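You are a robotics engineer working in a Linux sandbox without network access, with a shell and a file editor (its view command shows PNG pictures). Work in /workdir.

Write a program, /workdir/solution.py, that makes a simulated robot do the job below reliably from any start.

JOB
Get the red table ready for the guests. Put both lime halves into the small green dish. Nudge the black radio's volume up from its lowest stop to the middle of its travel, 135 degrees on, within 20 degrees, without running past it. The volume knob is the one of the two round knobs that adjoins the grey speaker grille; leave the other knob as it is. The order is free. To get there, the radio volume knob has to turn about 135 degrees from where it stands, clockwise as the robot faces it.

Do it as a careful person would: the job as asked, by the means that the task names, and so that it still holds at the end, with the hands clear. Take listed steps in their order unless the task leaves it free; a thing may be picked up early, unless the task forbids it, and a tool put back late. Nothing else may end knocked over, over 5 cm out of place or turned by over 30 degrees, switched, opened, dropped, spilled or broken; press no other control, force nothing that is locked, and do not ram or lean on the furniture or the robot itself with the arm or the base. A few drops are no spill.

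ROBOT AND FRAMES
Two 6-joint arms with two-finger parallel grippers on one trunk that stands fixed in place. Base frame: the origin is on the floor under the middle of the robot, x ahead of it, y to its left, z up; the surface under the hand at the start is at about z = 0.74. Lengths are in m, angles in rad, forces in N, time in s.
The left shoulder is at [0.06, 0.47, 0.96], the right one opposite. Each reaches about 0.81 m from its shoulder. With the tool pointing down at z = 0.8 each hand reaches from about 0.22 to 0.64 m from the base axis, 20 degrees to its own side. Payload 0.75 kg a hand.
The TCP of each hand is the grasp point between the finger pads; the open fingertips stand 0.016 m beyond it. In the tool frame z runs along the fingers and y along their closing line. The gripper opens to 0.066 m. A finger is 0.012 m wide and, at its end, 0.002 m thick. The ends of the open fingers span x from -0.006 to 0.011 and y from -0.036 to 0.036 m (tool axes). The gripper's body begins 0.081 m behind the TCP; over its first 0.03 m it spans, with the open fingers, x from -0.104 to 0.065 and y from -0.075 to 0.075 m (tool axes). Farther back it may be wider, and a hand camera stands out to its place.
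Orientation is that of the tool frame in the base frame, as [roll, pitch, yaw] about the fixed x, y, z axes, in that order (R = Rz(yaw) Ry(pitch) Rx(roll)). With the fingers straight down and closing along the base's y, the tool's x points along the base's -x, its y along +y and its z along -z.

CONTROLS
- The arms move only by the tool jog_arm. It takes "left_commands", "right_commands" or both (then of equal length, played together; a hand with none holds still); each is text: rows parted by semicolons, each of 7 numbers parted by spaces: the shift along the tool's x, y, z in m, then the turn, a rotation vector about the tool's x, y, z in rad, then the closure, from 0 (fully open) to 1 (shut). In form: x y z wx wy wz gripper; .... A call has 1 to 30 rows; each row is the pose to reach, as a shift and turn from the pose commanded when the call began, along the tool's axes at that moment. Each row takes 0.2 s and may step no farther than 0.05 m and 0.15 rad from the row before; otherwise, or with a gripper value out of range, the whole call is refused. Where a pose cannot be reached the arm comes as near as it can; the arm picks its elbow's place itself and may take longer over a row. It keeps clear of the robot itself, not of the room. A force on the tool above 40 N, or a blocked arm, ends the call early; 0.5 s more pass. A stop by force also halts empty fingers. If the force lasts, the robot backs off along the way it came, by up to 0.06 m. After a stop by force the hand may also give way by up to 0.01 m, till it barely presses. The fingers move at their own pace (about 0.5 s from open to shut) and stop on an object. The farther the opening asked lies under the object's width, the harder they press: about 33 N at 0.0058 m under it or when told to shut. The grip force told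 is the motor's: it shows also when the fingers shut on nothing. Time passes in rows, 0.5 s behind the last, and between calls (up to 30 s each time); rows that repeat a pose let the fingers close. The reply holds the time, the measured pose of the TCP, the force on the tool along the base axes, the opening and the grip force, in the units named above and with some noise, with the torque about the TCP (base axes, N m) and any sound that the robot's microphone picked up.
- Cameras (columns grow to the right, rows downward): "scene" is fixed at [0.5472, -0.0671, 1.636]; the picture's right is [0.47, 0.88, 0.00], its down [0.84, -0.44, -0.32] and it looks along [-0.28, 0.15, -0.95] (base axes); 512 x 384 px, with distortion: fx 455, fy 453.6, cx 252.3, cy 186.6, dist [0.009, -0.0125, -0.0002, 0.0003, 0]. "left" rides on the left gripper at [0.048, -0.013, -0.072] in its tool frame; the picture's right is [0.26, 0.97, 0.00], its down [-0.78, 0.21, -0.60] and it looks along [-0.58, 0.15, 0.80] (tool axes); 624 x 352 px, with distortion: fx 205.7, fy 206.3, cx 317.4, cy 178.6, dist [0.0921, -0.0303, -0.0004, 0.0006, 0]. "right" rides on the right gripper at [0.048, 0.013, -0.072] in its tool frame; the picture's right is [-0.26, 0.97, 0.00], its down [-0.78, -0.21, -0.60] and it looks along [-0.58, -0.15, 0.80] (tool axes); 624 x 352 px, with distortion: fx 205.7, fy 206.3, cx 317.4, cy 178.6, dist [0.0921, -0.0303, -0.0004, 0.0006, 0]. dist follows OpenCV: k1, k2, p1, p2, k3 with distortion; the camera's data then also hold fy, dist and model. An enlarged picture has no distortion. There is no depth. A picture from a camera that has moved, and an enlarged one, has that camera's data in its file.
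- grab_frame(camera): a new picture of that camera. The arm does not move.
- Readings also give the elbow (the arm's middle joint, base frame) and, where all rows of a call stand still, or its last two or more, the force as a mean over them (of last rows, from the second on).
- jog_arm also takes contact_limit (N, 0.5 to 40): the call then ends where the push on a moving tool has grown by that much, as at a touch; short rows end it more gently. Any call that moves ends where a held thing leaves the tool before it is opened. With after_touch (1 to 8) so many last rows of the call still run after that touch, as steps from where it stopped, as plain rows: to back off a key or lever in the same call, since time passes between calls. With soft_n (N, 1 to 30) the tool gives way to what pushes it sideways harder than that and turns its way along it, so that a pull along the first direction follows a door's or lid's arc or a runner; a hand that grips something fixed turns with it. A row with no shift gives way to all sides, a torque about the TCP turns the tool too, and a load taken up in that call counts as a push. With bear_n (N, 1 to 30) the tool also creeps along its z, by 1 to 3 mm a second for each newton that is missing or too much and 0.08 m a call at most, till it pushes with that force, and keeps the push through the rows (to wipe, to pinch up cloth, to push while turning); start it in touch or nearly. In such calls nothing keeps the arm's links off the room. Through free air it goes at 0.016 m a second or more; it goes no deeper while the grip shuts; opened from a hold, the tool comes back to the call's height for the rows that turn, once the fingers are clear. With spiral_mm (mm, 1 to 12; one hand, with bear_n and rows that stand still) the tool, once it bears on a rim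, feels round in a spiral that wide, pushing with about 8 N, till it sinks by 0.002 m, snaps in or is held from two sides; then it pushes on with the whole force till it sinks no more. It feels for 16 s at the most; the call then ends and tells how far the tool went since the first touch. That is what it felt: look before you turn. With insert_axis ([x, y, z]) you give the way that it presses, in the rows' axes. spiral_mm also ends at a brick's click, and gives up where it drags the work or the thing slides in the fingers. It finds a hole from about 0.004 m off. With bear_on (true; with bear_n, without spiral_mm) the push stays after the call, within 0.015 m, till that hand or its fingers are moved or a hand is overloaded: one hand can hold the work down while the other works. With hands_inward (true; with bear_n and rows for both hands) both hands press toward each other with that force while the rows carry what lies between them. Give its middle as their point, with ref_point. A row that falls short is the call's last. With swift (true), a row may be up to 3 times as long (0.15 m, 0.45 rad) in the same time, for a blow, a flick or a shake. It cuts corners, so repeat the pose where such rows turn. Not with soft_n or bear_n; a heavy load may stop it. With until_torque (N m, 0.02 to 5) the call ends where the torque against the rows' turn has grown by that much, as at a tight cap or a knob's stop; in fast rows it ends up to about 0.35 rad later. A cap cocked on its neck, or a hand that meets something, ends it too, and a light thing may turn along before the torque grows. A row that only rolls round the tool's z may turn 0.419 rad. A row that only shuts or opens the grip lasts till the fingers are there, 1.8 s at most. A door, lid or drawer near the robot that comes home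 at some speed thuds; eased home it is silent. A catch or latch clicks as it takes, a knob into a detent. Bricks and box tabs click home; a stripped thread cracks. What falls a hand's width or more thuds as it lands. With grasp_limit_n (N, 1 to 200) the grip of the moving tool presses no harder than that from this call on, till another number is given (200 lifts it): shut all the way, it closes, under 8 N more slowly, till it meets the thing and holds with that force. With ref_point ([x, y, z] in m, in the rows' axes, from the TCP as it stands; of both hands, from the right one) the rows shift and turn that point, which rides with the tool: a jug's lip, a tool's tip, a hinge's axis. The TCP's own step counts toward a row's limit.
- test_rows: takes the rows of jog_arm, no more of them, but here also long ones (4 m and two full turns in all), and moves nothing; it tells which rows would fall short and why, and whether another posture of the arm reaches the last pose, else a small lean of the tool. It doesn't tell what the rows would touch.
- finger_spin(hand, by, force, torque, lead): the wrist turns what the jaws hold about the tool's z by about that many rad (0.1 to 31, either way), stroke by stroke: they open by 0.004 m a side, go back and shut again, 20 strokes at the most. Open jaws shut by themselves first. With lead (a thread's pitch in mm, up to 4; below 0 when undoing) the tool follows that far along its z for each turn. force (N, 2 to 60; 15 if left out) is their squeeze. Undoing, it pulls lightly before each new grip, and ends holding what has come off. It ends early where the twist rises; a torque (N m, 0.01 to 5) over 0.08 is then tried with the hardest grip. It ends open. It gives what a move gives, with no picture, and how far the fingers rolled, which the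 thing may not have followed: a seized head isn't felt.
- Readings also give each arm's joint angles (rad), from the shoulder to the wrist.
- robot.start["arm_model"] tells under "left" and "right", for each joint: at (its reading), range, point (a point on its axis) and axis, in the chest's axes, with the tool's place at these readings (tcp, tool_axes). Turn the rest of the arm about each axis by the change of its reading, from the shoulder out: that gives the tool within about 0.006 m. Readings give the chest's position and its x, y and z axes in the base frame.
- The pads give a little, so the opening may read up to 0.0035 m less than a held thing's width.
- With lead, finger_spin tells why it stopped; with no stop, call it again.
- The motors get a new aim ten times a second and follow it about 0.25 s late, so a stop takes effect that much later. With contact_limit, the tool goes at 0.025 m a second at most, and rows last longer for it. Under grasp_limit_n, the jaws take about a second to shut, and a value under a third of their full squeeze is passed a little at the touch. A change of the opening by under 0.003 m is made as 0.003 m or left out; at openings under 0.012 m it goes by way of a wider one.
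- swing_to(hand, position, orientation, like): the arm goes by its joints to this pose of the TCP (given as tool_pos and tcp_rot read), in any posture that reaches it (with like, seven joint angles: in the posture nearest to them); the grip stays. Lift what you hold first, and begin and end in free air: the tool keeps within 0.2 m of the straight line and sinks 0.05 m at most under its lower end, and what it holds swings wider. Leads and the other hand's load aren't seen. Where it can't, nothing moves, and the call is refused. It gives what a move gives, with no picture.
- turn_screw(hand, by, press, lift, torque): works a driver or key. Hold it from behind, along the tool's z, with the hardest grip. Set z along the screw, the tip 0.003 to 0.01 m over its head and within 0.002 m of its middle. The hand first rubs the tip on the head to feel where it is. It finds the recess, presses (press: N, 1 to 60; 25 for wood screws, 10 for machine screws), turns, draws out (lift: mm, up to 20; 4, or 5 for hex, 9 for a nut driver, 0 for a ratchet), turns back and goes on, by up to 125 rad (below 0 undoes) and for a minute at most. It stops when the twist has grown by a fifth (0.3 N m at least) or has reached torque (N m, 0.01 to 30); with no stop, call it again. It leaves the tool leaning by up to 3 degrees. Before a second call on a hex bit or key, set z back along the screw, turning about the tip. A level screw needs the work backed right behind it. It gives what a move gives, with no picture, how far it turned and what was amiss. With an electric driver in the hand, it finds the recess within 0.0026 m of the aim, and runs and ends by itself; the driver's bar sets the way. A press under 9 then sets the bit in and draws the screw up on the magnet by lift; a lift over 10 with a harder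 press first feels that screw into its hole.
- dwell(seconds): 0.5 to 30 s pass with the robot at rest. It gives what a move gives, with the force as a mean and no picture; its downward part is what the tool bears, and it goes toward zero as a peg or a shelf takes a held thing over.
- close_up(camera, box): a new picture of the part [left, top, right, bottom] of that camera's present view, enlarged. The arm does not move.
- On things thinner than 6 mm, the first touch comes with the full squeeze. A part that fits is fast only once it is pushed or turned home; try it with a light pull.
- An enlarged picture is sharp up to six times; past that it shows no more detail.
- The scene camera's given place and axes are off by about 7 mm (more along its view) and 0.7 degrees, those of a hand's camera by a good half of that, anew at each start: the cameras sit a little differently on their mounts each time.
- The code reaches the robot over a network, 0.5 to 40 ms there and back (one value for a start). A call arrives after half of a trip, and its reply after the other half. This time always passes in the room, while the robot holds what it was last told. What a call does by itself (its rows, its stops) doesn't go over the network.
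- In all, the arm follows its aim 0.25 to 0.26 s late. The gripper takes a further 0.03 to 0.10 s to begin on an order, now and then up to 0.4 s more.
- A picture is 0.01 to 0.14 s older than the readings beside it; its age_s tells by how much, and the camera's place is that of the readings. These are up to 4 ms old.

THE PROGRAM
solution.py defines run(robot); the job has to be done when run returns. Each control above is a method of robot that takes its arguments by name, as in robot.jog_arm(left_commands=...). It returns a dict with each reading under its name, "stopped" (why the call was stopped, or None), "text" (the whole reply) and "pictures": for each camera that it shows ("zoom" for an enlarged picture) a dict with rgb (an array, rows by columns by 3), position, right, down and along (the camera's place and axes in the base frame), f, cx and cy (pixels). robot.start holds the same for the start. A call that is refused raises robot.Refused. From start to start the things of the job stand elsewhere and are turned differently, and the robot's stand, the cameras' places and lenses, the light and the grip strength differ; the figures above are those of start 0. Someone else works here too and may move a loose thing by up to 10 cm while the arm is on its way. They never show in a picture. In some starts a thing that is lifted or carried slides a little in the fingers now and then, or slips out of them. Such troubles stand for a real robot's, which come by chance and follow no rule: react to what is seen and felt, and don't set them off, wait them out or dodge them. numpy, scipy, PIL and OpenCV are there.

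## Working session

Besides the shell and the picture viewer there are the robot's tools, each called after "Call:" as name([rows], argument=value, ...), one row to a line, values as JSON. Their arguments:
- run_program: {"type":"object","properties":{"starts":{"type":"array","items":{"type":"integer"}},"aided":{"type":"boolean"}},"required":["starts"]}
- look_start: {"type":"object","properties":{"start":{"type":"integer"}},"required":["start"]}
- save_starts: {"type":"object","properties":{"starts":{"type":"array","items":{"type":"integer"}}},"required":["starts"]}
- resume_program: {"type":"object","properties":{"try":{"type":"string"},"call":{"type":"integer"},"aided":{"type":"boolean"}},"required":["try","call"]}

Start 0 reads:
time: 0.0
left_tool_pos: [0.3135, 0.1654, 1.0396]
left_tcp_rot: [3.131, -0.009, 3.14]
left_force: [0.7, 0.4, 0.2]
left_wrist_torque: [0.0, -0.04, 0.02]
left_gripper_width: 0.0661
left_gripper_force: 0.1
left_joint angles: [0.876, 0.134, 0.0, 1.47, 0.0, 1.552, 0.874]
left_elbow: [0.1229, 0.3941, 1.249]
right_tool_pos: [0.3994, -0.122, 0.9655]
right_tcp_rot: [-3.131, -0.007, -3.14]
right_force: [-0.6, 0.0, -0.2]
right_wrist_torque: [0.06, -0.05, -0.02]
right_gripper_width: 0.0661
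right_gripper_force: 0.0
right_joint angles: [0.799, 0.478, 0.0, 1.206, -0.002, 1.471, 0.798]
right_elbow: [0.1929, -0.333, 1.199]
chest position: [0.0, -0.0, 0.9599]
chest axes: [[1.0, 0.0, 0.0], [0.0, 1.0, 0.0], [0.0, 0.0, 1.0]]
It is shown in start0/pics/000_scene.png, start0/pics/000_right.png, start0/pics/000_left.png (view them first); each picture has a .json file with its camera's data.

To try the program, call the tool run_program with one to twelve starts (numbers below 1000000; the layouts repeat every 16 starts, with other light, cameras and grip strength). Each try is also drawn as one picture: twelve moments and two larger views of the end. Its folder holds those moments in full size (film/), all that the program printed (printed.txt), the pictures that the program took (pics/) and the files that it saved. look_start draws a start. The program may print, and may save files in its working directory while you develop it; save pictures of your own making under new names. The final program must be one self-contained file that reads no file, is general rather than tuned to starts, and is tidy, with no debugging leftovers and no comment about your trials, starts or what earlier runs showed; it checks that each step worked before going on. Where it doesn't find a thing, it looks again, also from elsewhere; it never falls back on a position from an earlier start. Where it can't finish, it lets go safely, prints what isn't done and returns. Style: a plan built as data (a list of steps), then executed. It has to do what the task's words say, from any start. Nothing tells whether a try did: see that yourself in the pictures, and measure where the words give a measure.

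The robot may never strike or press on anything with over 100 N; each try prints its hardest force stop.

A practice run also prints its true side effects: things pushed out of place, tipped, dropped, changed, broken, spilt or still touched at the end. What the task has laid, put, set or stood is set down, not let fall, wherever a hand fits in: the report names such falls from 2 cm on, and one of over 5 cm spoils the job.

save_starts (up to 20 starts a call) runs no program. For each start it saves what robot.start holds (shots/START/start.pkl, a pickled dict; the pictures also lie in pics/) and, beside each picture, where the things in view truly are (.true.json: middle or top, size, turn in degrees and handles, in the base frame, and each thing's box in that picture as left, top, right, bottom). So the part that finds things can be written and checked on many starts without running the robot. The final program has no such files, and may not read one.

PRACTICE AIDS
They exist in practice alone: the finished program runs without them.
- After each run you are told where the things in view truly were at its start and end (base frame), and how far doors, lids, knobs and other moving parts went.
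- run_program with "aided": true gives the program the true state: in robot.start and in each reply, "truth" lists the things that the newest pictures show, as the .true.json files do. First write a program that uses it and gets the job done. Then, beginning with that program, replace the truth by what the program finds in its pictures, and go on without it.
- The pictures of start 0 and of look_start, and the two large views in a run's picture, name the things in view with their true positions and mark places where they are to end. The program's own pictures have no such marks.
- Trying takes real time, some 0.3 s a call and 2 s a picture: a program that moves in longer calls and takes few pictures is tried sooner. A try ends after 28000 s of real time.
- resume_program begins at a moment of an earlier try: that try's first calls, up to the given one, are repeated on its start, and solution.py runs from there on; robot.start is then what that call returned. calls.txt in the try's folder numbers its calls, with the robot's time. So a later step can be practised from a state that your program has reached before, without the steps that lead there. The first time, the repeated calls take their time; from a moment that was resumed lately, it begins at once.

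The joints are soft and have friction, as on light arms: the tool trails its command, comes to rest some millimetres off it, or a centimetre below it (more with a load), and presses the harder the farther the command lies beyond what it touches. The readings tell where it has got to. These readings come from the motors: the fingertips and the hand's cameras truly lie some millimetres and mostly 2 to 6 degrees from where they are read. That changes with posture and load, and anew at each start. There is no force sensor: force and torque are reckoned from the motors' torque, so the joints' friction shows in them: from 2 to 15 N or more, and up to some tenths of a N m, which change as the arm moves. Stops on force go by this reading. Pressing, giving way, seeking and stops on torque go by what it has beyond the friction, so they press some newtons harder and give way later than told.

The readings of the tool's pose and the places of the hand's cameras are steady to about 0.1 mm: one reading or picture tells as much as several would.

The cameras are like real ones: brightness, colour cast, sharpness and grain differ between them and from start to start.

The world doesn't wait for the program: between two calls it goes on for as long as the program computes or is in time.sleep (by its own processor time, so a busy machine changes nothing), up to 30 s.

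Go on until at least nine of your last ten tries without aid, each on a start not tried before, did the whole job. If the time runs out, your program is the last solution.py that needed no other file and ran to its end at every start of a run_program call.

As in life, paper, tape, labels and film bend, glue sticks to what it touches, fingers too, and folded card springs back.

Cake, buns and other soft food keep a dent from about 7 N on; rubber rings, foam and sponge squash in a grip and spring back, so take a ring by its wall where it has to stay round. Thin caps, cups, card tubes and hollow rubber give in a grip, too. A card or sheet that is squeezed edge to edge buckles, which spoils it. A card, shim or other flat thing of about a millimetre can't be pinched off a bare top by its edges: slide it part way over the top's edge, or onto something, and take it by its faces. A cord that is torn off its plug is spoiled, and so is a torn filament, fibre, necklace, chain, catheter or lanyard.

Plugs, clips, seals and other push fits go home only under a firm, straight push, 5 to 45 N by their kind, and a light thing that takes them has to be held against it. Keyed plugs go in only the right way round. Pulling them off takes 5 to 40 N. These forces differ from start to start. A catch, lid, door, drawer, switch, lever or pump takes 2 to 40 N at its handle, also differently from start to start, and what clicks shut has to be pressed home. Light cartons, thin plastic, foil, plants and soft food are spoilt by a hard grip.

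```bash
cd /workdir; ls -laR . | head -50; cat start0/pics/*.json; nproc; python3 -V; pip list 2>/dev/null
```

```text
.:
total 16
drwxr-xr-x  4 agent agent 4096 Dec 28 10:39 .
drwxr-xr-x 22 root  root  4096 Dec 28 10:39 ..
drwxr-xr-x  2 agent agent 4096 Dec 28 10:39 pics
drwxr-xr-x  3 agent agent 4096 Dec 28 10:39 start0

./pics:
total 8
drwxr-xr-x 2 agent agent 4096 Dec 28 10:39 .
drwxr-xr-x 4 agent agent 4096 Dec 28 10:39 ..

./start0:
total 12
drwxr-xr-x 3 agent agent 4096 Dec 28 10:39 .
drwxr-xr-x 4 agent agent 4096 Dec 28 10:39 ..
drwxr-xr-x 2 agent agent 4096 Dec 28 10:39 pics

./start0/pics:
total 912
drwxr-xr-x 2 agent agent   4096 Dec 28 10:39 .
drwxr-xr-x 3 agent agent   4096 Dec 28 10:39 ..
-rw-r--r-- 1 agent agent    277 Jan  1  1970 000_left.json
-rw-r--r-- 1 agent agent 272247 Jan  1  1970 000_left.png
-rw-r--r-- 1 agent agent    278 Jan  1  1970 000_right.json
-rw-r--r-- 1 agent agent 313460 Jan  1  1970 000_right.png
-rw-r--r-- 1 agent agent    272 Jan  1  1970 000_scene.json
-rw-r--r-- 1 agent agent 322904 Jan  1  1970 000_scene.png
{"position": [0.2675, 0.1519, 1.1114], "right": [-0.2556, 0.9667, 0.0109], "down": [0.7813, 0.1999, 0.5912], "along": [0.5694, 0.1597, -0.8065], "f": 205.7, "cx": 317.4, "cy": 178.6, "fy": 206.3, "dist": [0.0921, -0.0303, -0.0004, 0.0006, 0], "model": "radial", "age_s": 0.132}{"position": [0.3512, -0.1094, 1.0381], "right": [0.254, 0.9671, -0.0146], "down": [0.7811, -0.1961, 0.5927], "along": [0.5703, -0.162, -0.8053], "f": 205.7, "cx": 317.4, "cy": 178.6, "fy": 206.3, "dist": [0.0921, -0.0303, -0.0004, 0.0006, 0], "model": "radial", "age_s": 0.134}{"position": [0.5472, -0.0671, 1.636], "right": [0.4658, 0.8849, 0.0], "down": [0.8397, -0.442, -0.3153], "along": [-0.279, 0.1469, -0.949], "f": 455.0, "cx": 252.3, "cy": 186.6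, "fy": 453.6, "dist": [0.009, -0.0125, -0.0002, 0.0003, 0], "model": "radial", "age_s": 0.137}2
Python 3.13.15
```

View /workdir/start0/pics/000_scene.png

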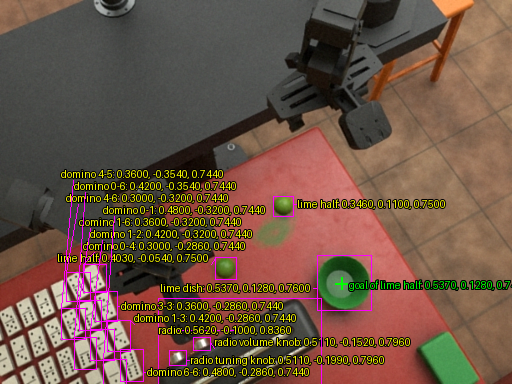

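View /workdir/start0/pics/000_right.png

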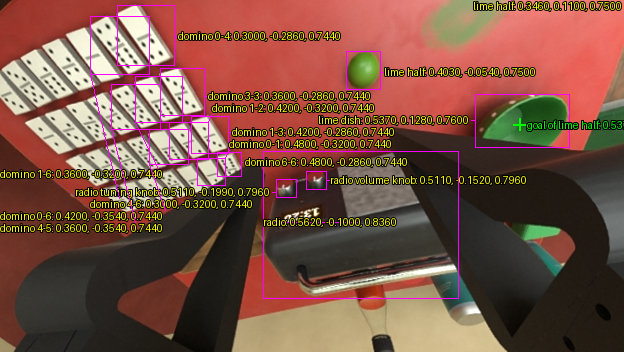

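View /workdir/start0/pics/000_left.png

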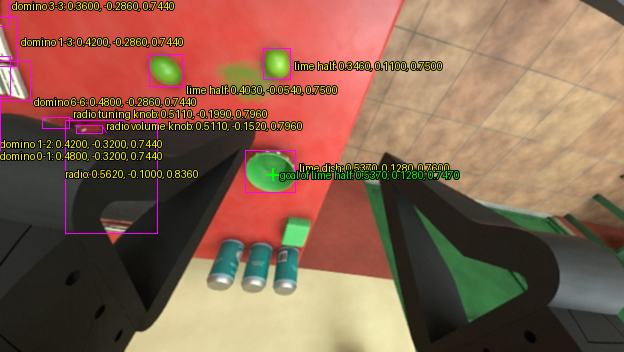

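Call:
save_starts(starts=[0,1,2,3,4,5,6,7,8,9,10,11,12,13,14,15])

```text
shots/0: start.pkl, pics/000_scene.true.json, pics/000_right.true.json, pics/000_left.true.json
shots/1: start.pkl, pics/000_scene.true.json, pics/000_right.true.json, pics/000_left.true.json
shots/2: start.pkl, pics/000_scene.true.json, pics/000_right.true.json, pics/000_left.true.json
shots/3: start.pkl, pics/000_scene.true.json, pics/000_right.true.json, pics/000_left.true.json
shots/4: start.pkl, pics/000_scene.true.json, pics/000_right.true.json, pics/000_left.true.json
shots/5: start.pkl, pics/000_scene.true.json, pics/000_right.true.json, pics/000_left.true.json
shots/6: start.pkl, pics/000_scene.true.json, pics/000_right.true.json, pics/000_left.true.json
shots/7: start.pkl, pics/000_scene.true.json, pics/000_right.true.json, pics/000_left.true.json
shots/8: start.pkl, pics/000_scene.true.json, pics/000_right.true.json, pics/000_left.true.json
shots/9: start.pkl, pics/000_scene.true.json, pics/000_right.true.json, pics/000_left.true.json
shots/10: start.pkl, pics/000_scene.true.json, pics/000_right.true.json, pics/000_left.true.json
shots/11: start.pkl, pics/000_scene.true.json, pics/000_right.true.json, pics/000_left.true.json
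shots/12: start.pkl, pics/000_scene.true.json, pics/000_right.true.json, pics/000_left.true.json
shots/13: start.pkl, pics/000_scene.true.json, pics/000_right.true.json, pics/000_left.true.json
shots/14: start.pkl, pics/000_scene.true.json, pics/000_right.true.json, pics/000_left.true.json
shots/15: start.pkl, pics/000_scene.true.json, pics/000_right.true.json, pics/000_left.true.json
```

```bash
cd /workdir; ls shots/0 shots/0/pics; cat shots/0/pics/000_scene.true.json | head -c 5000; python3 -c "
import pickle
s=pickle.load(open('shots/0/start.pkl','rb'))
for k,v in s.items():
    if k=='pictures':
        for c,p in v.items(): print(c,{a:(b if a!='rgb' else b.shape) for a,b in p.items()})
    else: print(k,':',v)
"
```

```text
shots/0:
pics
start.pkl

shots/0/pics:
000_left.json
000_left.png
000_left.true.json
000_right.json
000_right.png
000_right.true.json
000_scene.json
000_scene.png
000_scene.true.json
{"time_s": 0.0, "things": [{"name": "lime half", "centre": [0.403, -0.054, 0.75], "size": [0.042, 0.042, 0.019], "yaw": -124.0, "tilt": 0, "foot_top_z": [0.74, 0.759], "box": [215, 257, 236, 279]}, {"name": "lime dish", "centre": [0.537, 0.128, 0.76], "size": [0.1, 0.095, 0.041], "yaw": -73.0, "tilt": 0, "foot_top_z": [0.74, 0.781], "box": [317, 255, 371, 310]}, {"name": "lime half", "centre": [0.346, 0.11, 0.75], "size": [0.042, 0.042, 0.019], "yaw": 77.0, "tilt": 0, "foot_top_z": [0.74, 0.759], "box": [273, 196, 293, 216]}, {"name": "radio volume knob", "centre": [0.511, -0.152, 0.796], "handles": [[0.509, -0.152, 0.796]], "moves": "turns", "axis": [1.0, 0.0, 0.0], "pivot": [0.519, -0.152, 0.796], "now": 0.0, "shut_open": [0.0, 270.0], "box": [193, 337, 210, 350]}, {"name": "radio", "centre": [0.562, -0.1, 0.836], "size": [0.26, 0.086, 0.192], "yaw": -90.0, "tilt":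 0, "foot_top_z": [0.74, 0.932], "handles": [[0.562, -0.1, 0.924]], "box": [158, 298, 321, 386]}, {"name": "radio tuning knob", "centre": [0.511, -0.199, 0.796], "handles": [[0.509, -0.199, 0.796]], "moves": "turns", "axis": [1.0, 0.0, 0.0], "pivot": [0.519, -0.199, 0.796], "now": 0.0, "shut_open": [0.0, 270.0], "box": [169, 350, 186, 365]}, {"name": "domino 1-3", "centre": [0.42, -0.286, 0.744], "size": [0.025, 0.05, 0.009], "yaw": 91.0, "tilt": 0, "foot_top_z": [0.74, 0.749], "box": [107, 320, 130, 351]}, {"name": "domino 3-3", "centre": [0.36, -0.286, 0.744], "size": [0.025, 0.05, 0.009], "yaw": 87.0, "tilt": 0, "foot_top_z": [0.74, 0.749], "box": [95, 291, 117, 321]}, {"name": "domino 6-6", "centre": [0.48, -0.286, 0.744], "size": [0.025, 0.05, 0.009], "yaw": 86.0, "tilt": 0, "foot_top_z": [0.74, 0.749], "box": [120, 349, 143, 381]}, {"name": "domino 0-4", "centre": [0.3, -0.286, 0.744], "size": [0.025, 0.05, 0.009], "yaw": 92.0, "tilt": 0, "foot_top_z": [0.74, 0.749], "box": [83, 264, 106, 292]}, {"name": "domino 1-2", "centre": [0.42, -0.32, 0.744], "size": [0.025, 0.05, 0.009], "yaw": 93.0, "tilt": 0, "foot_top_z": [0.74, 0.749], "box": [90, 329, 114, 360]}, {"name": "domino 1-6", "centre": [0.36, -0.32, 0.744], "size": [0.025, 0.05, 0.009], "yaw": 89.0, "tilt": 0, "foot_top_z": [0.74, 0.749], "box": [79, 300, 101, 330]}, {"name": "domino 0-1", "centre": [0.48, -0.32, 0.744], "size": [0.025, 0.05, 0.009], "yaw": 88.0, "tilt": 0, "foot_top_z": [0.74, 0.749], "box": [103, 359, 126, 386]}, {"name": "domino 4-6", "centre": [0.3, -0.32, 0.744], "size": [0.025, 0.05, 0.009], "yaw": 94.0, "tilt": 0, "foot_top_z": [0.74, 0.749], "box": [66, 272, 90, 301]}, {"name": "domino 0-6", "centre": [0.42, -0.354, 0.744], "size": [0.025, 0.05, 0.009], "yaw": 86.0, "tilt": 0, "foot_top_z":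 [0.74, 0.749], "box": [74, 337, 96, 369]}, {"name": "domino 4-5", "centre": [0.36, -0.354, 0.744], "size": [0.025, 0.05, 0.009], "yaw": 91.0, "tilt": 0, "foot_top_z": [0.74, 0.749], "box": [61, 308, 85, 339]}]}stopped : None
text : time: 0.0
left_tool_pos: [0.3135, 0.1654, 1.0396]
left_tcp_rot: [3.131, -0.009, 3.14]
left_force: [0.7, 0.4, 0.2]
left_wrist_torque: [0.0, -0.04, 0.02]
left_gripper_width: 0.0661
left_gripper_force: 0.1
left_joint angles: [0.876, 0.134, 0.0, 1.47, 0.0, 1.552, 0.874]
left_elbow: [0.1229, 0.3941, 1.249]
right_tool_pos: [0.3994, -0.122, 0.9655]
right_tcp_rot: [-3.131, -0.007, -3.14]
right_force: [-0.6, 0.0, -0.2]
right_wrist_torque: [0.06, -0.05, -0.02]
right_gripper_width: 0.0661
right_gripper_force: 0.0
right_joint angles: [0.799, 0.478, 0.0, 1.206, -0.002, 1.471, 0.798]
right_elbow: [0.1929, -0.333, 1.199]
chest position: [0.0, -0.0, 0.9599]
chest axes: [[1.0, 0.0, 0.0], [0.0, 1.0, 0.0], [0.0, 0.0, 1.0]]
time : 0.0
left_tool_pos : [0.3135, 0.1654, 1.0396]
left_tcp_rot : [3.131, -0.009, 3.14]
left_force : [0.7, 0.4, 0.2]
left_wrist_torque : [0.0, -0.04, 0.02]
left_gripper_width : 0.0661
left_gripper_force : 0.1
left_joint angles : [0.876, 0.134, 0.0, 1.47, 0.0, 1.552, 0.874]
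left_elbow : [0.1229, 0.3941, 1.249]
right_tool_pos : [0.3994, -0.122, 0.9655]
right_tcp_rot : [-3.131, -0.007, -3.14]
right_force : [-0.6, 0.0, -0.2]
right_wrist_torque : [0.06, -0.05, -0.02]
right_gripper_width : 0.0661
right_gripper_force : 0.0
right_joint angles : [0.799, 0.478, 0.0, 1.206, -0.002, 1.471, 0.798]
right_elbow : [0.1929, -0.333, 1.199]
chest position : [0.0, -0.0, 0.9599]
chest axes : [[1.0, 0.0, 0.0], [0.0, 1.0, 0.0], [0.0, 0.0, 1.0]]
scene {'position': array([ 0.5472, -0.0671,  1.636 ]), 'right': array([0.4658, 0.8849, 0.    ]), 'down': array([ 0.8397, -0.442 , -0.3153]), 'along': array([-0.279 ,  0.1469, -0.949 ]), 'f': 455.0, 'cx': 252.3, 'cy': 186.6, 'fy': 453.6, 'dist': array([ 0.009 , -0.0125, -0.0002,  0.0003,  0.    ]), 'model': 'radial', 'age_s': 0.137, 'rgb': (384, 512, 3)}
right {'position': array([ 0.3512, -0.1094,  1.0381]), 'right': array([ 0.254 ,  0.9671, -0.0146]), 'down': array([ 0.7811, -0.1961,  0.5927]), 'along': array([ 0.5703, -0.162 , -0.8053]), 'f': 205.7, 'cx': 317.4, 'cy': 178.6, 'fy': 206.3, 'dist': array([ 0.0921, -0.0303, -0.0004,  0.0006,  0.    ]), 'model': 'radial', 'age_s': 0.134, 'rgb': (352, 624, 3)}
left {'position': array([0.2675, 0.1519, 1.1114]), 'right': array([-0.2556,  0.9667,  0.0109]), 'down': array([0.7813, 0.1999, 0.5912]), 'along': array([ 0.5694,  0.1597, -0.8065]), 'f': 205.7, 'cx': 317.4, 'cy': 178.6, 'fy': 206.3, 'dist': array([ 0.0921, -0.0303, -0.0004,  0.0006,  0.    ]), 'model': 'radial', 'age_s': 0.132, 'rgb': (352, 624, 3)}
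arm_model : {'left': {'at': [0.87633, 0.13387, 0.00017, 1.46957, 0.00052, 1.5523, 0.87441], 'range': [[-3.05433, 3.05433], [-1.81514, 1.22173], [0.0, 0.0], [0.03491, 3.10669], [-3.05433, 3.05433], [-1.8326, 2.19911], [-3.05433, 3.05433]], 'point': [[0.06, 0.47, -0.048], [0.06, 0.47, 0.0], [0.06, 0.47, 0.0], [0.1234, 0.3939, 0.2894], [0.2513, 0.2403, 0.2828], [0.3153, 0.1635, 0.2796], [0.3143, 0.1646, 0.1748]], 'axis': [[0.0, 0.0, -1.0], [0.7684, 0.6399, 0.0], [0.0, 0.0, 0.0], [0.7684, 0.6399, 0.0], [-0.6396, 0.768, 0.0327], [0.7684, 0.6399, -0.0005], [0.0094, -0.0105, 0.9999]], 'slides': [False, False, False, False, False, False, False], 'tcp': [0.3135, 0.1656, 0.0798], 'tool_axes': [[-1.0, 0.0012, 0.0086], [0.0013, 0.9999, 0.0105], [-0.0086, 0.0105, -0.9999]]}, 'right': {'at': [0.79884, 0.4777, 0.0, 1.20602, -0.00157, 1.47184, 0.79674], 'range': [[-3.05433, 3.05433], [-1.81514, 1.22173], [0.0, 0.0], [0.03491, 3.10669], [-3.05433, 3.05433], [-1.8326, 2.19911], [-3.05433, 3.05433]], 'point': [[0.06, -0.47, -0.0481], [0.06, -0.47, 0.0], [0.06, -0.47, 0.0], [0.1931, -0.3333, 0.2391], [0.3317, -0.1909, 0.2165], [0.401, -0.1197, 0.2053], [0.4001, -0.1208, 0.1005]], 'axis': [[0.0, 0.0, 1.0], [-0.7166, 0.6975, 0.0], [0.0, 0.0, 0.0], [-0.7166, 0.6975, 0.0], [0.6931, 0.712, -0.1126], [-0.7167, 0.6974, -0.0016], [-0.0085, -0.011, -0.9999]], 'slides': [False, False, False, False, False, False, False], 'tcp': [0.3994, -0.1219, 0.0055], 'tool_axes': [[-1.0, -0.0014, 0.0077], [-0.0015, 0.9999, -0.011], [-0.0077, -0.011, -0.9999]]}}
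```

```bash
cd /workdir; cat > summ.py <<'E'
import pickle,json,glob,sys
import numpy as np
from PIL import Image
ids=[int(a) for a in sys.argv[1:]] or range(16)
for i in ids:
    s=pickle.load(open(f'shots/{i}/start.pkl','rb'))
    T={}
    for c in ['scene','left','right']:
        for t in json.load(open(f'shots/{i}/pics/000_{c}.true.json'))['things']:
            T.setdefault((t['name'],tuple(t['centre'])),[t,''])[1]+=c[0]
    print('==',i,s['left_tool_pos'],s['right_tool_pos'],s['chest position'],s['pictures']['scene']['position'],s['pictures']['scene']['along'],s['pictures']['scene']['f'])
    oth=set()
    for (n,c),(t,v) in T.items():
        if 'lime' in n or 'radio' in n:
            print('  ',v,n,c,{k:t[k] for k in t if k not in('name','centre','box','moves','shut_open')})
        else: oth.add(n.split(' ')[0] if 'domino' in n else n+str(c)+str(t.get('size')))
    print('   others',oth)
E
python3 summ.py
python3 - <<'E'
import pickle,numpy as np
from PIL import Image
for k in range(4):
    rows=[]
    for i in range(4*k,4*k+4):
        s=pickle.load(open(f'/workdir/shots/{i}/start.pkl','rb'))
        P=s['pictures']
        ims=[np.pad(P[c]['rgb'],((0,384-P[c]['rgb'].shape[0]),(0,0),(0,0))) for c in ['scene','left','right']]
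        rows.append(np.hstack(ims))
    Image.fromarray(np.vstack(rows)).save(f'/workdir/m{k}.png')
E
```

```text
== 0 [0.3135, 0.1654, 1.0396] [0.3994, -0.122, 0.9655] [0.0, -0.0, 0.9599] [ 0.5472 -0.0671  1.636 ] [-0.279   0.1469 -0.949 ] 455.0
   slr lime half (0.403, -0.054, 0.75) {'size': [0.042, 0.042, 0.019], 'yaw': -124.0, 'tilt': 0, 'foot_top_z': [0.74, 0.759]}
   slr lime dish (0.537, 0.128, 0.76) {'size': [0.1, 0.095, 0.041], 'yaw': -73.0, 'tilt': 0, 'foot_top_z': [0.74, 0.781]}
   slr lime half (0.346, 0.11, 0.75) {'size': [0.042, 0.042, 0.019], 'yaw': 77.0, 'tilt': 0, 'foot_top_z': [0.74, 0.759]}
   slr radio volume knob (0.511, -0.152, 0.796) {'handles': [[0.509, -0.152, 0.796]], 'axis': [1.0, 0.0, 0.0], 'pivot': [0.519, -0.152, 0.796], 'now': 0.0}
   slr radio (0.562, -0.1, 0.836) {'size': [0.26, 0.086, 0.192], 'yaw': -90.0, 'tilt': 0, 'foot_top_z': [0.74, 0.932], 'handles': [[0.562, -0.1, 0.924]]}
   slr radio tuning knob (0.511, -0.199, 0.796) {'handles': [[0.509, -0.199, 0.796]], 'axis': [1.0, 0.0, 0.0], 'pivot': [0.519, -0.199, 0.796], 'now': 0.0}
   others {'domino'}
== 1 [0.3211, 0.1506, 1.0535] [0.3209, -0.15, 1.0525] [-0.0, -0.0001, 0.9598] [ 0.1838 -0.1655  1.679 ] [ 0.1855  0.2132 -0.9592] 406.3
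   slr lime half (0.3, -0.122, 0.75) {'size': [0.042, 0.042, 0.019], 'yaw': -173.0, 'tilt': 0, 'foot_top_z': [0.74, 0.759]}
   slr lime dish (0.472, 0.157, 0.76) {'size': [0.1, 0.095, 0.041], 'yaw': -180.0, 'tilt': 0, 'foot_top_z': [0.74, 0.781]}
   slr lime half (0.334, 0.15, 0.75) {'size': [0.042, 0.042, 0.019], 'yaw': 117.0, 'tilt': 0, 'foot_top_z': [0.74, 0.759]}
   slr radio volume knob (0.511, -0.202, 0.796) {'handles': [[0.509, -0.202, 0.796]], 'axis': [1.0, 0.0, 0.0], 'pivot': [0.519, -0.202, 0.796], 'now': 0.0}
   slr radio (0.562, -0.15, 0.836) {'size': [0.26, 0.086, 0.192], 'yaw': -90.0, 'tilt': 0, 'foot_top_z': [0.74, 0.932], 'handles': [[0.562, -0.15, 0.924]]}
   slr radio tuning knob (0.511, -0.249, 0.796) {'handles': [[0.509, -0.249, 0.796]], 'axis': [1.0, 0.0, 0.0], 'pivot': [0.519, -0.249, 0.796], 'now': 0.0}
   others {'domino'}
== 2 [0.2647, 0.1189, 1.0861] [0.2751, -0.0913, 1.0673] [0.0001, 0.0001, 0.96] [0.4668 0.061  1.6945] [-0.1097 -0.0804 -0.9907] 401.2
   slr lime half (0.476, 0.018, 0.75) {'size': [0.042, 0.042, 0.019], 'yaw': 14.0, 'tilt': 0, 'foot_top_z': [0.74, 0.759]}
   slr lime dish (0.534, 0.205, 0.76) {'size': [0.1, 0.095, 0.041], 'yaw': -79.0, 'tilt': 0, 'foot_top_z': [0.74, 0.781]}
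   slr lime half (0.329, -0.025, 0.75) {'size': [0.042, 0.042, 0.019], 'yaw': -161.0, 'tilt': 0, 'foot_top_z': [0.74, 0.759]}
   slr radio volume knob (0.561, -0.152, 0.796) {'handles': [[0.559, -0.152, 0.796]], 'axis': [1.0, 0.0, 0.0], 'pivot': [0.569, -0.152, 0.796], 'now': 0.0}
   slr radio tuning knob (0.561, -0.199, 0.796) {'handles': [[0.559, -0.199, 0.796]], 'axis': [1.0, 0.0, 0.0], 'pivot': [0.569, -0.199, 0.796], 'now': 0.0}
   slr radio (0.612, -0.1, 0.836) {'size': [0.26, 0.086, 0.192], 'yaw': -90.0, 'tilt': 0, 'foot_top_z': [0.74, 0.932], 'handles': [[0.612, -0.1, 0.924]]}
   others {'domino'}
== 3 [0.3408, 0.0982, 1.0153] [0.427, -0.2524, 0.9904] [-0.0, 0.0, 0.96] [ 0.3168 -0.1323  2.0393] [ 0.0151  0.108  -0.994 ] 528.6
   slr lime half (0.33, -0.038, 0.75) {'size': [0.042, 0.042, 0.019], 'yaw': 82.0, 'tilt': 0, 'foot_top_z': [0.74, 0.759]}
   slr lime dish (0.493, 0.094, 0.76) {'size': [0.1, 0.095, 0.041], 'yaw': 30.0, 'tilt': 0, 'foot_top_z': [0.74, 0.781]}
   slr lime half (0.266, 0.098, 0.75) {'size': [0.042, 0.042, 0.019], 'yaw': 47.0, 'tilt': 0, 'foot_top_z': [0.74, 0.759]}
   slr radio volume knob (0.511, -0.202, 0.796) {'handles': [[0.509, -0.202, 0.796]], 'axis': [1.0, 0.0, 0.0], 'pivot': [0.519, -0.202, 0.796], 'now': 0.0}
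   slr radio tuning knob (0.511, -0.249, 0.796) {'handles': [[0.509, -0.249, 0.796]], 'axis': [1.0, 0.0, 0.0], 'pivot': [0.519, -0.249, 0.796], 'now': 0.0}
   slr radio (0.562, -0.15, 0.836) {'size': [0.26, 0.086, 0.192], 'yaw': -90.0, 'tilt': 0, 'foot_top_z': [0.74, 0.932], 'handles': [[0.562, -0.15, 0.924]]}
   others {'domino'}
== 4 [0.3556, 0.2206, 1.0593] [0.3466, -0.0697, 0.9659] [-0.0001, -0.0, 0.96] [-0.0246  0.0781  1.6334] [ 0.3383 -0.0452 -0.94  ] 526.4
   slr lime half (0.392, -0.021, 0.75) {'size': [0.042, 0.042, 0.019], 'yaw': 60.0, 'tilt': 0, 'foot_top_z': [0.74, 0.759]}
   slr lime dish (0.383, 0.236, 0.76) {'size': [0.1, 0.095, 0.041], 'yaw': 176.0, 'tilt': 0, 'foot_top_z': [0.74, 0.781]}
   slr lime half (0.266, 0.179, 0.75) {'size': [0.042, 0.042, 0.019], 'yaw': 28.0, 'tilt': 0, 'foot_top_z': [0.74, 0.759]}
   slr radio volume knob (0.461, -0.102, 0.796) {'handles': [[0.459, -0.102, 0.796]], 'axis': [1.0, 0.0, 0.0], 'pivot': [0.469, -0.102, 0.796], 'now': 0.0}
   slr radio (0.512, -0.05, 0.836) {'size': [0.26, 0.086, 0.192], 'yaw': -90.0, 'tilt': 0, 'foot_top_z': [0.74, 0.932], 'handles': [[0.512, -0.05, 0.924]]}
   slr radio tuning knob (0.461, -0.149, 0.796) {'handles': [[0.459, -0.149, 0.796]], 'axis': [1.0, 0.0, 0.0], 'pivot': [0.469, -0.149, 0.796], 'now': 0.0}
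   others {'domino'}
== 5 [0.4065, 0.2819, 1.0564] [0.3483, -0.0628, 0.9653] [-0.0, 0.0, 0.96] [ 0.1137 -0.0389  2.0404] [ 0.1556  0.0674 -0.9855] 528.6
   slr lime half (0.366, -0.074, 0.75) {'size': [0.042, 0.042, 0.019], 'yaw': 49.0, 'tilt': 0, 'foot_top_z': [0.74, 0.759]}
   slr lime dish (0.391, 0.207, 0.76) {'size': [0.1, 0.095, 0.041], 'yaw': 119.0, 'tilt': 0, 'foot_top_z': [0.74, 0.781]}
   slr lime half (0.264, 0.212, 0.75) {'size': [0.042, 0.042, 0.019], 'yaw': 105.0, 'tilt': 0, 'foot_top_z': [0.74, 0.759]}
   slr radio volume knob (0.461, -0.152, 0.796) {'handles': [[0.459, -0.152, 0.796]], 'axis': [1.0, 0.0, 0.0], 'pivot': [0.469, -0.152, 0.796], 'now': 0.0}
   slr radio (0.512, -0.1, 0.836) {'size': [0.26, 0.086, 0.192], 'yaw': -90.0, 'tilt': 0, 'foot_top_z': [0.74, 0.932], 'handles': [[0.512, -0.1, 0.924]]}
   slr radio tuning knob (0.461, -0.199, 0.796) {'handles': [[0.459, -0.199, 0.796]], 'axis': [1.0, 0.0, 0.0], 'pivot': [0.469, -0.199, 0.796], 'now': 0.0}
   others {'domino'}
== 6 [0.3534, 0.2246, 1.0231] [0.3472, -0.0683, 0.9658] [-0.0002, 0.0001, 0.9601] [ 0.2806 -0.0425  1.6965] [ 0.0322  0.1744 -0.9842] 513.4
   slr lime half (0.269, -0.043, 0.75) {'size': [0.042, 0.042, 0.019], 'yaw': 25.0, 'tilt': 0, 'foot_top_z': [0.74, 0.759]}
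   slr lime dish (0.506, 0.22, 0.76) {'size': [0.1, 0.095, 0.041], 'yaw': 77.0, 'tilt': 0, 'foot_top_z': [0.74, 0.781]}
   slr lime half (0.32, 0.162, 0.75) {'size': [0.042, 0.042, 0.019], 'yaw': 73.0, 'tilt': 0, 'foot_top_z': [0.74, 0.759]}
   slr radio volume knob (0.511, -0.152, 0.796) {'handles': [[0.509, -0.152, 0.796]], 'axis': [1.0, 0.0, 0.0], 'pivot': [0.519, -0.152, 0.796], 'now': 0.0}
   slr radio (0.562, -0.1, 0.836) {'size': [0.26, 0.086, 0.192], 'yaw': -90.0, 'tilt': 0, 'foot_top_z': [0.74, 0.932], 'handles': [[0.562, -0.1, 0.924]]}
   slr radio tuning knob (0.511, -0.199, 0.796) {'handles': [[0.509, -0.199, 0.796]], 'axis': [1.0, 0.0, 0.0], 'pivot': [0.519, -0.199, 0.796], 'now': 0.0}
   others {'domino'}
== 7 [0.3299, 0.1278, 0.9961] [0.3354, -0.1129, 1.0383] [0.0, -0.0, 0.9601] [-0.0062  0.1661  1.6515] [ 0.2831 -0.188  -0.9405] 528.6
   slr lime half (0.38, -0.09, 0.75) {'size': [0.042, 0.042, 0.019], 'yaw': -144.0, 'tilt': 0, 'foot_top_z': [0.74, 0.759]}
   slr lime dish (0.373, 0.159, 0.76) {'size': [0.1, 0.095, 0.041], 'yaw': -157.0, 'tilt': 0, 'foot_top_z': [0.74, 0.781]}
   slr lime half (0.267, 0.107, 0.75) {'size': [0.042, 0.042, 0.019], 'yaw': 111.0, 'tilt': 0, 'foot_top_z': [0.74, 0.759]}
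   slr radio volume knob (0.461, -0.202, 0.796) {'handles': [[0.459, -0.202, 0.796]], 'axis': [1.0, 0.0, 0.0], 'pivot': [0.469, -0.202, 0.796], 'now': 0.0}
   slr radio (0.512, -0.15, 0.836) {'size': [0.26, 0.086, 0.192], 'yaw': -90.0, 'tilt': 0, 'foot_top_z': [0.74, 0.932], 'handles': [[0.512, -0.15, 0.924]]}
   slr radio tuning knob (0.461, -0.249, 0.796) {'handles': [[0.459, -0.249, 0.796]], 'axis': [1.0, 0.0, 0.0], 'pivot': [0.469, -0.249, 0.796], 'now': 0.0}
   others {'domino'}
== 8 [0.3496, 0.2792, 1.0794] [0.2816, -0.0707, 1.0743] [-0.0, -0.0001, 0.9601] [0.0876 0.1033 1.6442] [ 0.3398 -0.0658 -0.9382] 419.5
   slr lime half (0.327, 0.095, 0.75) {'size': [0.042, 0.042, 0.019], 'yaw': -102.0, 'tilt': 0, 'foot_top_z': [0.74, 0.759]}
   slr lime dish (0.552, 0.196, 0.76) {'size': [0.1, 0.095, 0.041], 'yaw': 38.0, 'tilt': 0, 'foot_top_z': [0.74, 0.781]}
   slr lime half (0.338, 0.179, 0.75) {'size': [0.042, 0.042, 0.019], 'yaw': -76.0, 'tilt': 0, 'foot_top_z': [0.74, 0.759]}
   slr radio volume knob (0.561, -0.152, 0.796) {'handles': [[0.559, -0.152, 0.796]], 'axis': [1.0, 0.0, 0.0], 'pivot': [0.569, -0.152, 0.796], 'now': 0.0}
   slr radio tuning knob (0.561, -0.199, 0.796) {'handles': [[0.559, -0.199, 0.796]], 'axis': [1.0, 0.0, 0.0], 'pivot': [0.569, -0.199, 0.796], 'now': 0.0}
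   slr radio (0.612, -0.1, 0.836) {'size': [0.26, 0.086, 0.192], 'yaw': -90.0, 'tilt': 0, 'foot_top_z': [0.74, 0.932], 'handles': [[0.612, -0.1, 0.924]]}
   others {'domino'}
== 9 [0.3216, 0.1491, 1.0088] [0.3353, -0.1131, 0.9986] [0.0, 0.0002, 0.96] [ 0.1605 -0.1731  1.6627] [ 0.2517  0.2521 -0.9344] 489.2
   slr lime half (0.282, 0.044, 0.75) {'size': [0.042, 0.042, 0.019], 'yaw': -147.0, 'tilt': 0, 'foot_top_z': [0.74, 0.759]}
   slr lime dish (0.483, 0.125, 0.76) {'size': [0.1, 0.095, 0.041], 'yaw': 132.0, 'tilt': 0, 'foot_top_z': [0.74, 0.781]}
   slr lime half (0.326, 0.146, 0.75) {'size': [0.042, 0.042, 0.019], 'yaw': -4.0, 'tilt': 0, 'foot_top_z': [0.74, 0.759]}
   slr radio volume knob (0.511, -0.202, 0.796) {'handles': [[0.509, -0.202, 0.796]], 'axis': [1.0, 0.0, 0.0], 'pivot': [0.519, -0.202, 0.796], 'now': 0.0}
   slr radio (0.562, -0.15, 0.836) {'size': [0.26, 0.086, 0.192], 'yaw': -90.0, 'tilt': 0, 'foot_top_z': [0.74, 0.932], 'handles': [[0.562, -0.15, 0.924]]}
   slr radio tuning knob (0.511, -0.249, 0.796) {'handles': [[0.509, -0.249, 0.796]], 'axis': [1.0, 0.0, 0.0], 'pivot': [0.519, -0.249, 0.796], 'now': 0.0}
   others {'domino'}
== 10 [0.3403, 0.0992, 1.0301] [0.4307, -0.2869, 0.9903] [0.0001, 0.0, 0.9599] [ 0.5253 -0.0467  1.6563] [-0.2865  0.0506 -0.9567] 468.8
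   slr lime half (0.302, -0.095, 0.75) {'size': [0.042, 0.042, 0.019], 'yaw': -17.0, 'tilt': 0, 'foot_top_z': [0.74, 0.759]}
   slr lime dish (0.5, 0.117, 0.76) {'size': [0.1, 0.095, 0.041], 'yaw': 24.0, 'tilt': 0, 'foot_top_z': [0.74, 0.781]}
   slr lime half (0.351, 0.036, 0.75) {'size': [0.042, 0.042, 0.019], 'yaw': -150.0, 'tilt': 0, 'foot_top_z': [0.74, 0.759]}
   slr radio volume knob (0.511, -0.202, 0.796) {'handles': [[0.509, -0.202, 0.796]], 'axis': [1.0, 0.0, 0.0], 'pivot': [0.519, -0.202, 0.796], 'now': 0.0}
   slr radio tuning knob (0.511, -0.249, 0.796) {'handles': [[0.509, -0.249, 0.796]], 'axis': [1.0, 0.0, 0.0], 'pivot': [0.519, -0.249, 0.796], 'now': 0.0}
   slr radio (0.562, -0.15, 0.836) {'size': [0.26, 0.086, 0.192], 'yaw': -90.0, 'tilt': 0, 'foot_top_z': [0.74, 0.932], 'handles': [[0.562, -0.15, 0.924]]}
   others {'domino'}
== 11 [0.3363, 0.1108, 0.9897] [0.2657, -0.116, 1.0889] [0.0001, -0.0001, 0.96] [0.493  0.1444 1.6288] [-0.2605 -0.2289 -0.9379] 462.7
   slr lime half (0.257, -0.06, 0.75) {'size': [0.042, 0.042, 0.019], 'yaw': 72.0, 'tilt': 0, 'foot_top_z': [0.74, 0.759]}
   slr lime dish (0.467, 0.126, 0.76) {'size': [0.1, 0.095, 0.041], 'yaw': 178.0, 'tilt': 0, 'foot_top_z': [0.74, 0.781]}
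   slr lime half (0.34, 0.14, 0.75) {'size': [0.042, 0.042, 0.019], 'yaw': 179.0, 'tilt': 0, 'foot_top_z': [0.74, 0.759]}
   slr radio volume knob (0.461, -0.202, 0.796) {'handles': [[0.459, -0.202, 0.796]], 'axis': [1.0, 0.0, 0.0], 'pivot': [0.469, -0.202, 0.796], 'now': 0.0}
   slr radio (0.512, -0.15, 0.836) {'size': [0.26, 0.086, 0.192], 'yaw': -90.0, 'tilt': 0, 'foot_top_z': [0.74, 0.932], 'handles': [[0.512, -0.15, 0.924]]}
   slr radio tuning knob (0.461, -0.249, 0.796) {'handles': [[0.459, -0.249, 0.796]], 'axis': [1.0, 0.0, 0.0], 'pivot': [0.469, -0.249, 0.796], 'now': 0.0}
   others {'sponge(0.7, 0.17, 0.756)None', 'domino'}
== 12 [0.3771, 0.1809, 0.9996] [0.3192, -0.1538, 1.0235] [0.0, -0.0001, 0.96] [ 2.4420e-01 -8.0000e-04  1.6809e+00] [ 0.0817 -0.0221 -0.9964] 404.4
   slr lime half (0.293, -0.069, 0.75) {'size': [0.042, 0.042, 0.019], 'yaw': -162.0, 'tilt': 0, 'foot_top_z': [0.74, 0.759]}
   slr lime dish (0.512, 0.064, 0.76) {'size': [0.1, 0.095, 0.041], 'yaw': -178.0, 'tilt': 0, 'foot_top_z': [0.74, 0.781]}
   slr lime half (0.333, 0.147, 0.75) {'size': [0.042, 0.042, 0.019], 'yaw': 108.0, 'tilt': 0, 'foot_top_z': [0.74, 0.759]}
   slr radio volume knob (0.511, -0.202, 0.796) {'handles': [[0.509, -0.202, 0.796]], 'axis': [1.0, 0.0, 0.0], 'pivot': [0.519, -0.202, 0.796], 'now': 0.0}
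   slr radio tuning knob (0.511, -0.249, 0.796) {'handles': [[0.509, -0.249, 0.796]], 'axis': [1.0, 0.0, 0.0], 'pivot': [0.519, -0.249, 0.796], 'now': 0.0}
   slr radio (0.562, -0.15, 0.836) {'size': [0.26, 0.086, 0.192], 'yaw': -90.0, 'tilt': 0, 'foot_top_z': [0.74, 0.932], 'handles': [[0.562, -0.15, 0.924]]}
   others {'domino'}
== 13 [0.2778, 0.0825, 1.0559] [0.3639, -0.2056, 1.0004] [-0.0001, 0.0, 0.9599] [ 0.002  -0.1177  1.5982] [ 0.4216  0.1734 -0.89  ] 456.7
   slr lime half (0.296, -0.011, 0.75) {'size': [0.042, 0.042, 0.019], 'yaw': -98.0, 'tilt': 0, 'foot_top_z': [0.74, 0.759]}
   slr lime dish (0.477, 0.05, 0.76) {'size': [0.1, 0.095, 0.041], 'yaw': 1.0, 'tilt': 0, 'foot_top_z': [0.74, 0.781]}
   slr lime half (0.331, 0.089, 0.75) {'size': [0.042, 0.042, 0.019], 'yaw': -11.0, 'tilt': 0, 'foot_top_z': [0.74, 0.759]}
   slr radio volume knob (0.461, -0.202, 0.796) {'handles': [[0.459, -0.202, 0.796]], 'axis': [1.0, 0.0, 0.0], 'pivot': [0.469, -0.202, 0.796], 'now': 0.0}
   slr radio tuning knob (0.461, -0.249, 0.796) {'handles': [[0.459, -0.249, 0.796]], 'axis': [1.0, 0.0, 0.0], 'pivot': [0.469, -0.249, 0.796], 'now': 0.0}
   slr radio (0.512, -0.15, 0.836) {'size': [0.26, 0.086, 0.192], 'yaw': -90.0, 'tilt': 0, 'foot_top_z': [0.74, 0.932], 'handles': [[0.512, -0.15, 0.924]]}
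   others {'domino'}
== 14 [0.3422, 0.0927, 1.0251] [0.3611, -0.2112, 1.039] [-0.0001, 0.0001, 0.96] [ 0.397  -0.0786  1.6667] [-0.1452  0.0363 -0.9887] 401.6
   slr lime half (0.362, -0.101, 0.75) {'size': [0.042, 0.042, 0.019], 'yaw': 44.0, 'tilt': 0, 'foot_top_z': [0.74, 0.759]}
   slr lime dish (0.426, 0.008, 0.76) {'size': [0.1, 0.095, 0.041], 'yaw': 68.0, 'tilt': 0, 'foot_top_z': [0.74, 0.781]}
   slr lime half (0.297, 0.057, 0.75) {'size': [0.042, 0.042, 0.019], 'yaw': 37.0, 'tilt': 0, 'foot_top_z': [0.74, 0.759]}
   slr radio volume knob (0.511, -0.202, 0.796) {'handles': [[0.509, -0.202, 0.796]], 'axis': [1.0, 0.0, 0.0], 'pivot': [0.519, -0.202, 0.796], 'now': 0.0}
   slr radio tuning knob (0.511, -0.249, 0.796) {'handles': [[0.509, -0.249, 0.796]], 'axis': [1.0, 0.0, 0.0], 'pivot': [0.519, -0.249, 0.796], 'now': 0.0}
   slr radio (0.562, -0.15, 0.836) {'size': [0.26, 0.086, 0.192], 'yaw': -90.0, 'tilt': 0, 'foot_top_z': [0.74, 0.932], 'handles': [[0.562, -0.15, 0.924]]}
   others {'domino'}
== 15 [0.326, 0.1378, 0.9972] [0.3118, -0.1679, 1.0663] [-0.0001, -0.0, 0.9601] [0.3033 0.0528 1.6616] [ 0.0221 -0.0591 -0.998 ] 473.8
   slr lime half (0.365, -0.088, 0.75) {'size': [0.042, 0.042, 0.019], 'yaw': -62.0, 'tilt': 0, 'foot_top_z': [0.74, 0.759]}
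   slr lime dish (0.418, 0.123, 0.76) {'size': [0.1, 0.095, 0.041], 'yaw': -10.0, 'tilt': 0, 'foot_top_z': [0.74, 0.781]}
   slr lime half (0.279, -0.015, 0.75) {'size': [0.042, 0.042, 0.019], 'yaw': -114.0, 'tilt': 0, 'foot_top_z': [0.74, 0.759]}
   slr radio volume knob (0.461, -0.152, 0.796) {'handles': [[0.459, -0.152, 0.796]], 'axis': [1.0, 0.0, 0.0], 'pivot': [0.469, -0.152, 0.796], 'now': 0.0}
   slr radio tuning knob (0.461, -0.199, 0.796) {'handles': [[0.459, -0.199, 0.796]], 'axis': [1.0, 0.0, 0.0], 'pivot': [0.469, -0.199, 0.796], 'now': 0.0}
   slr radio (0.512, -0.1, 0.836) {'size': [0.26, 0.086, 0.192], 'yaw': -90.0, 'tilt': 0, 'foot_top_z': [0.74, 0.932], 'handles': [[0.512, -0.1, 0.924]]}
   others {'domino'}
```

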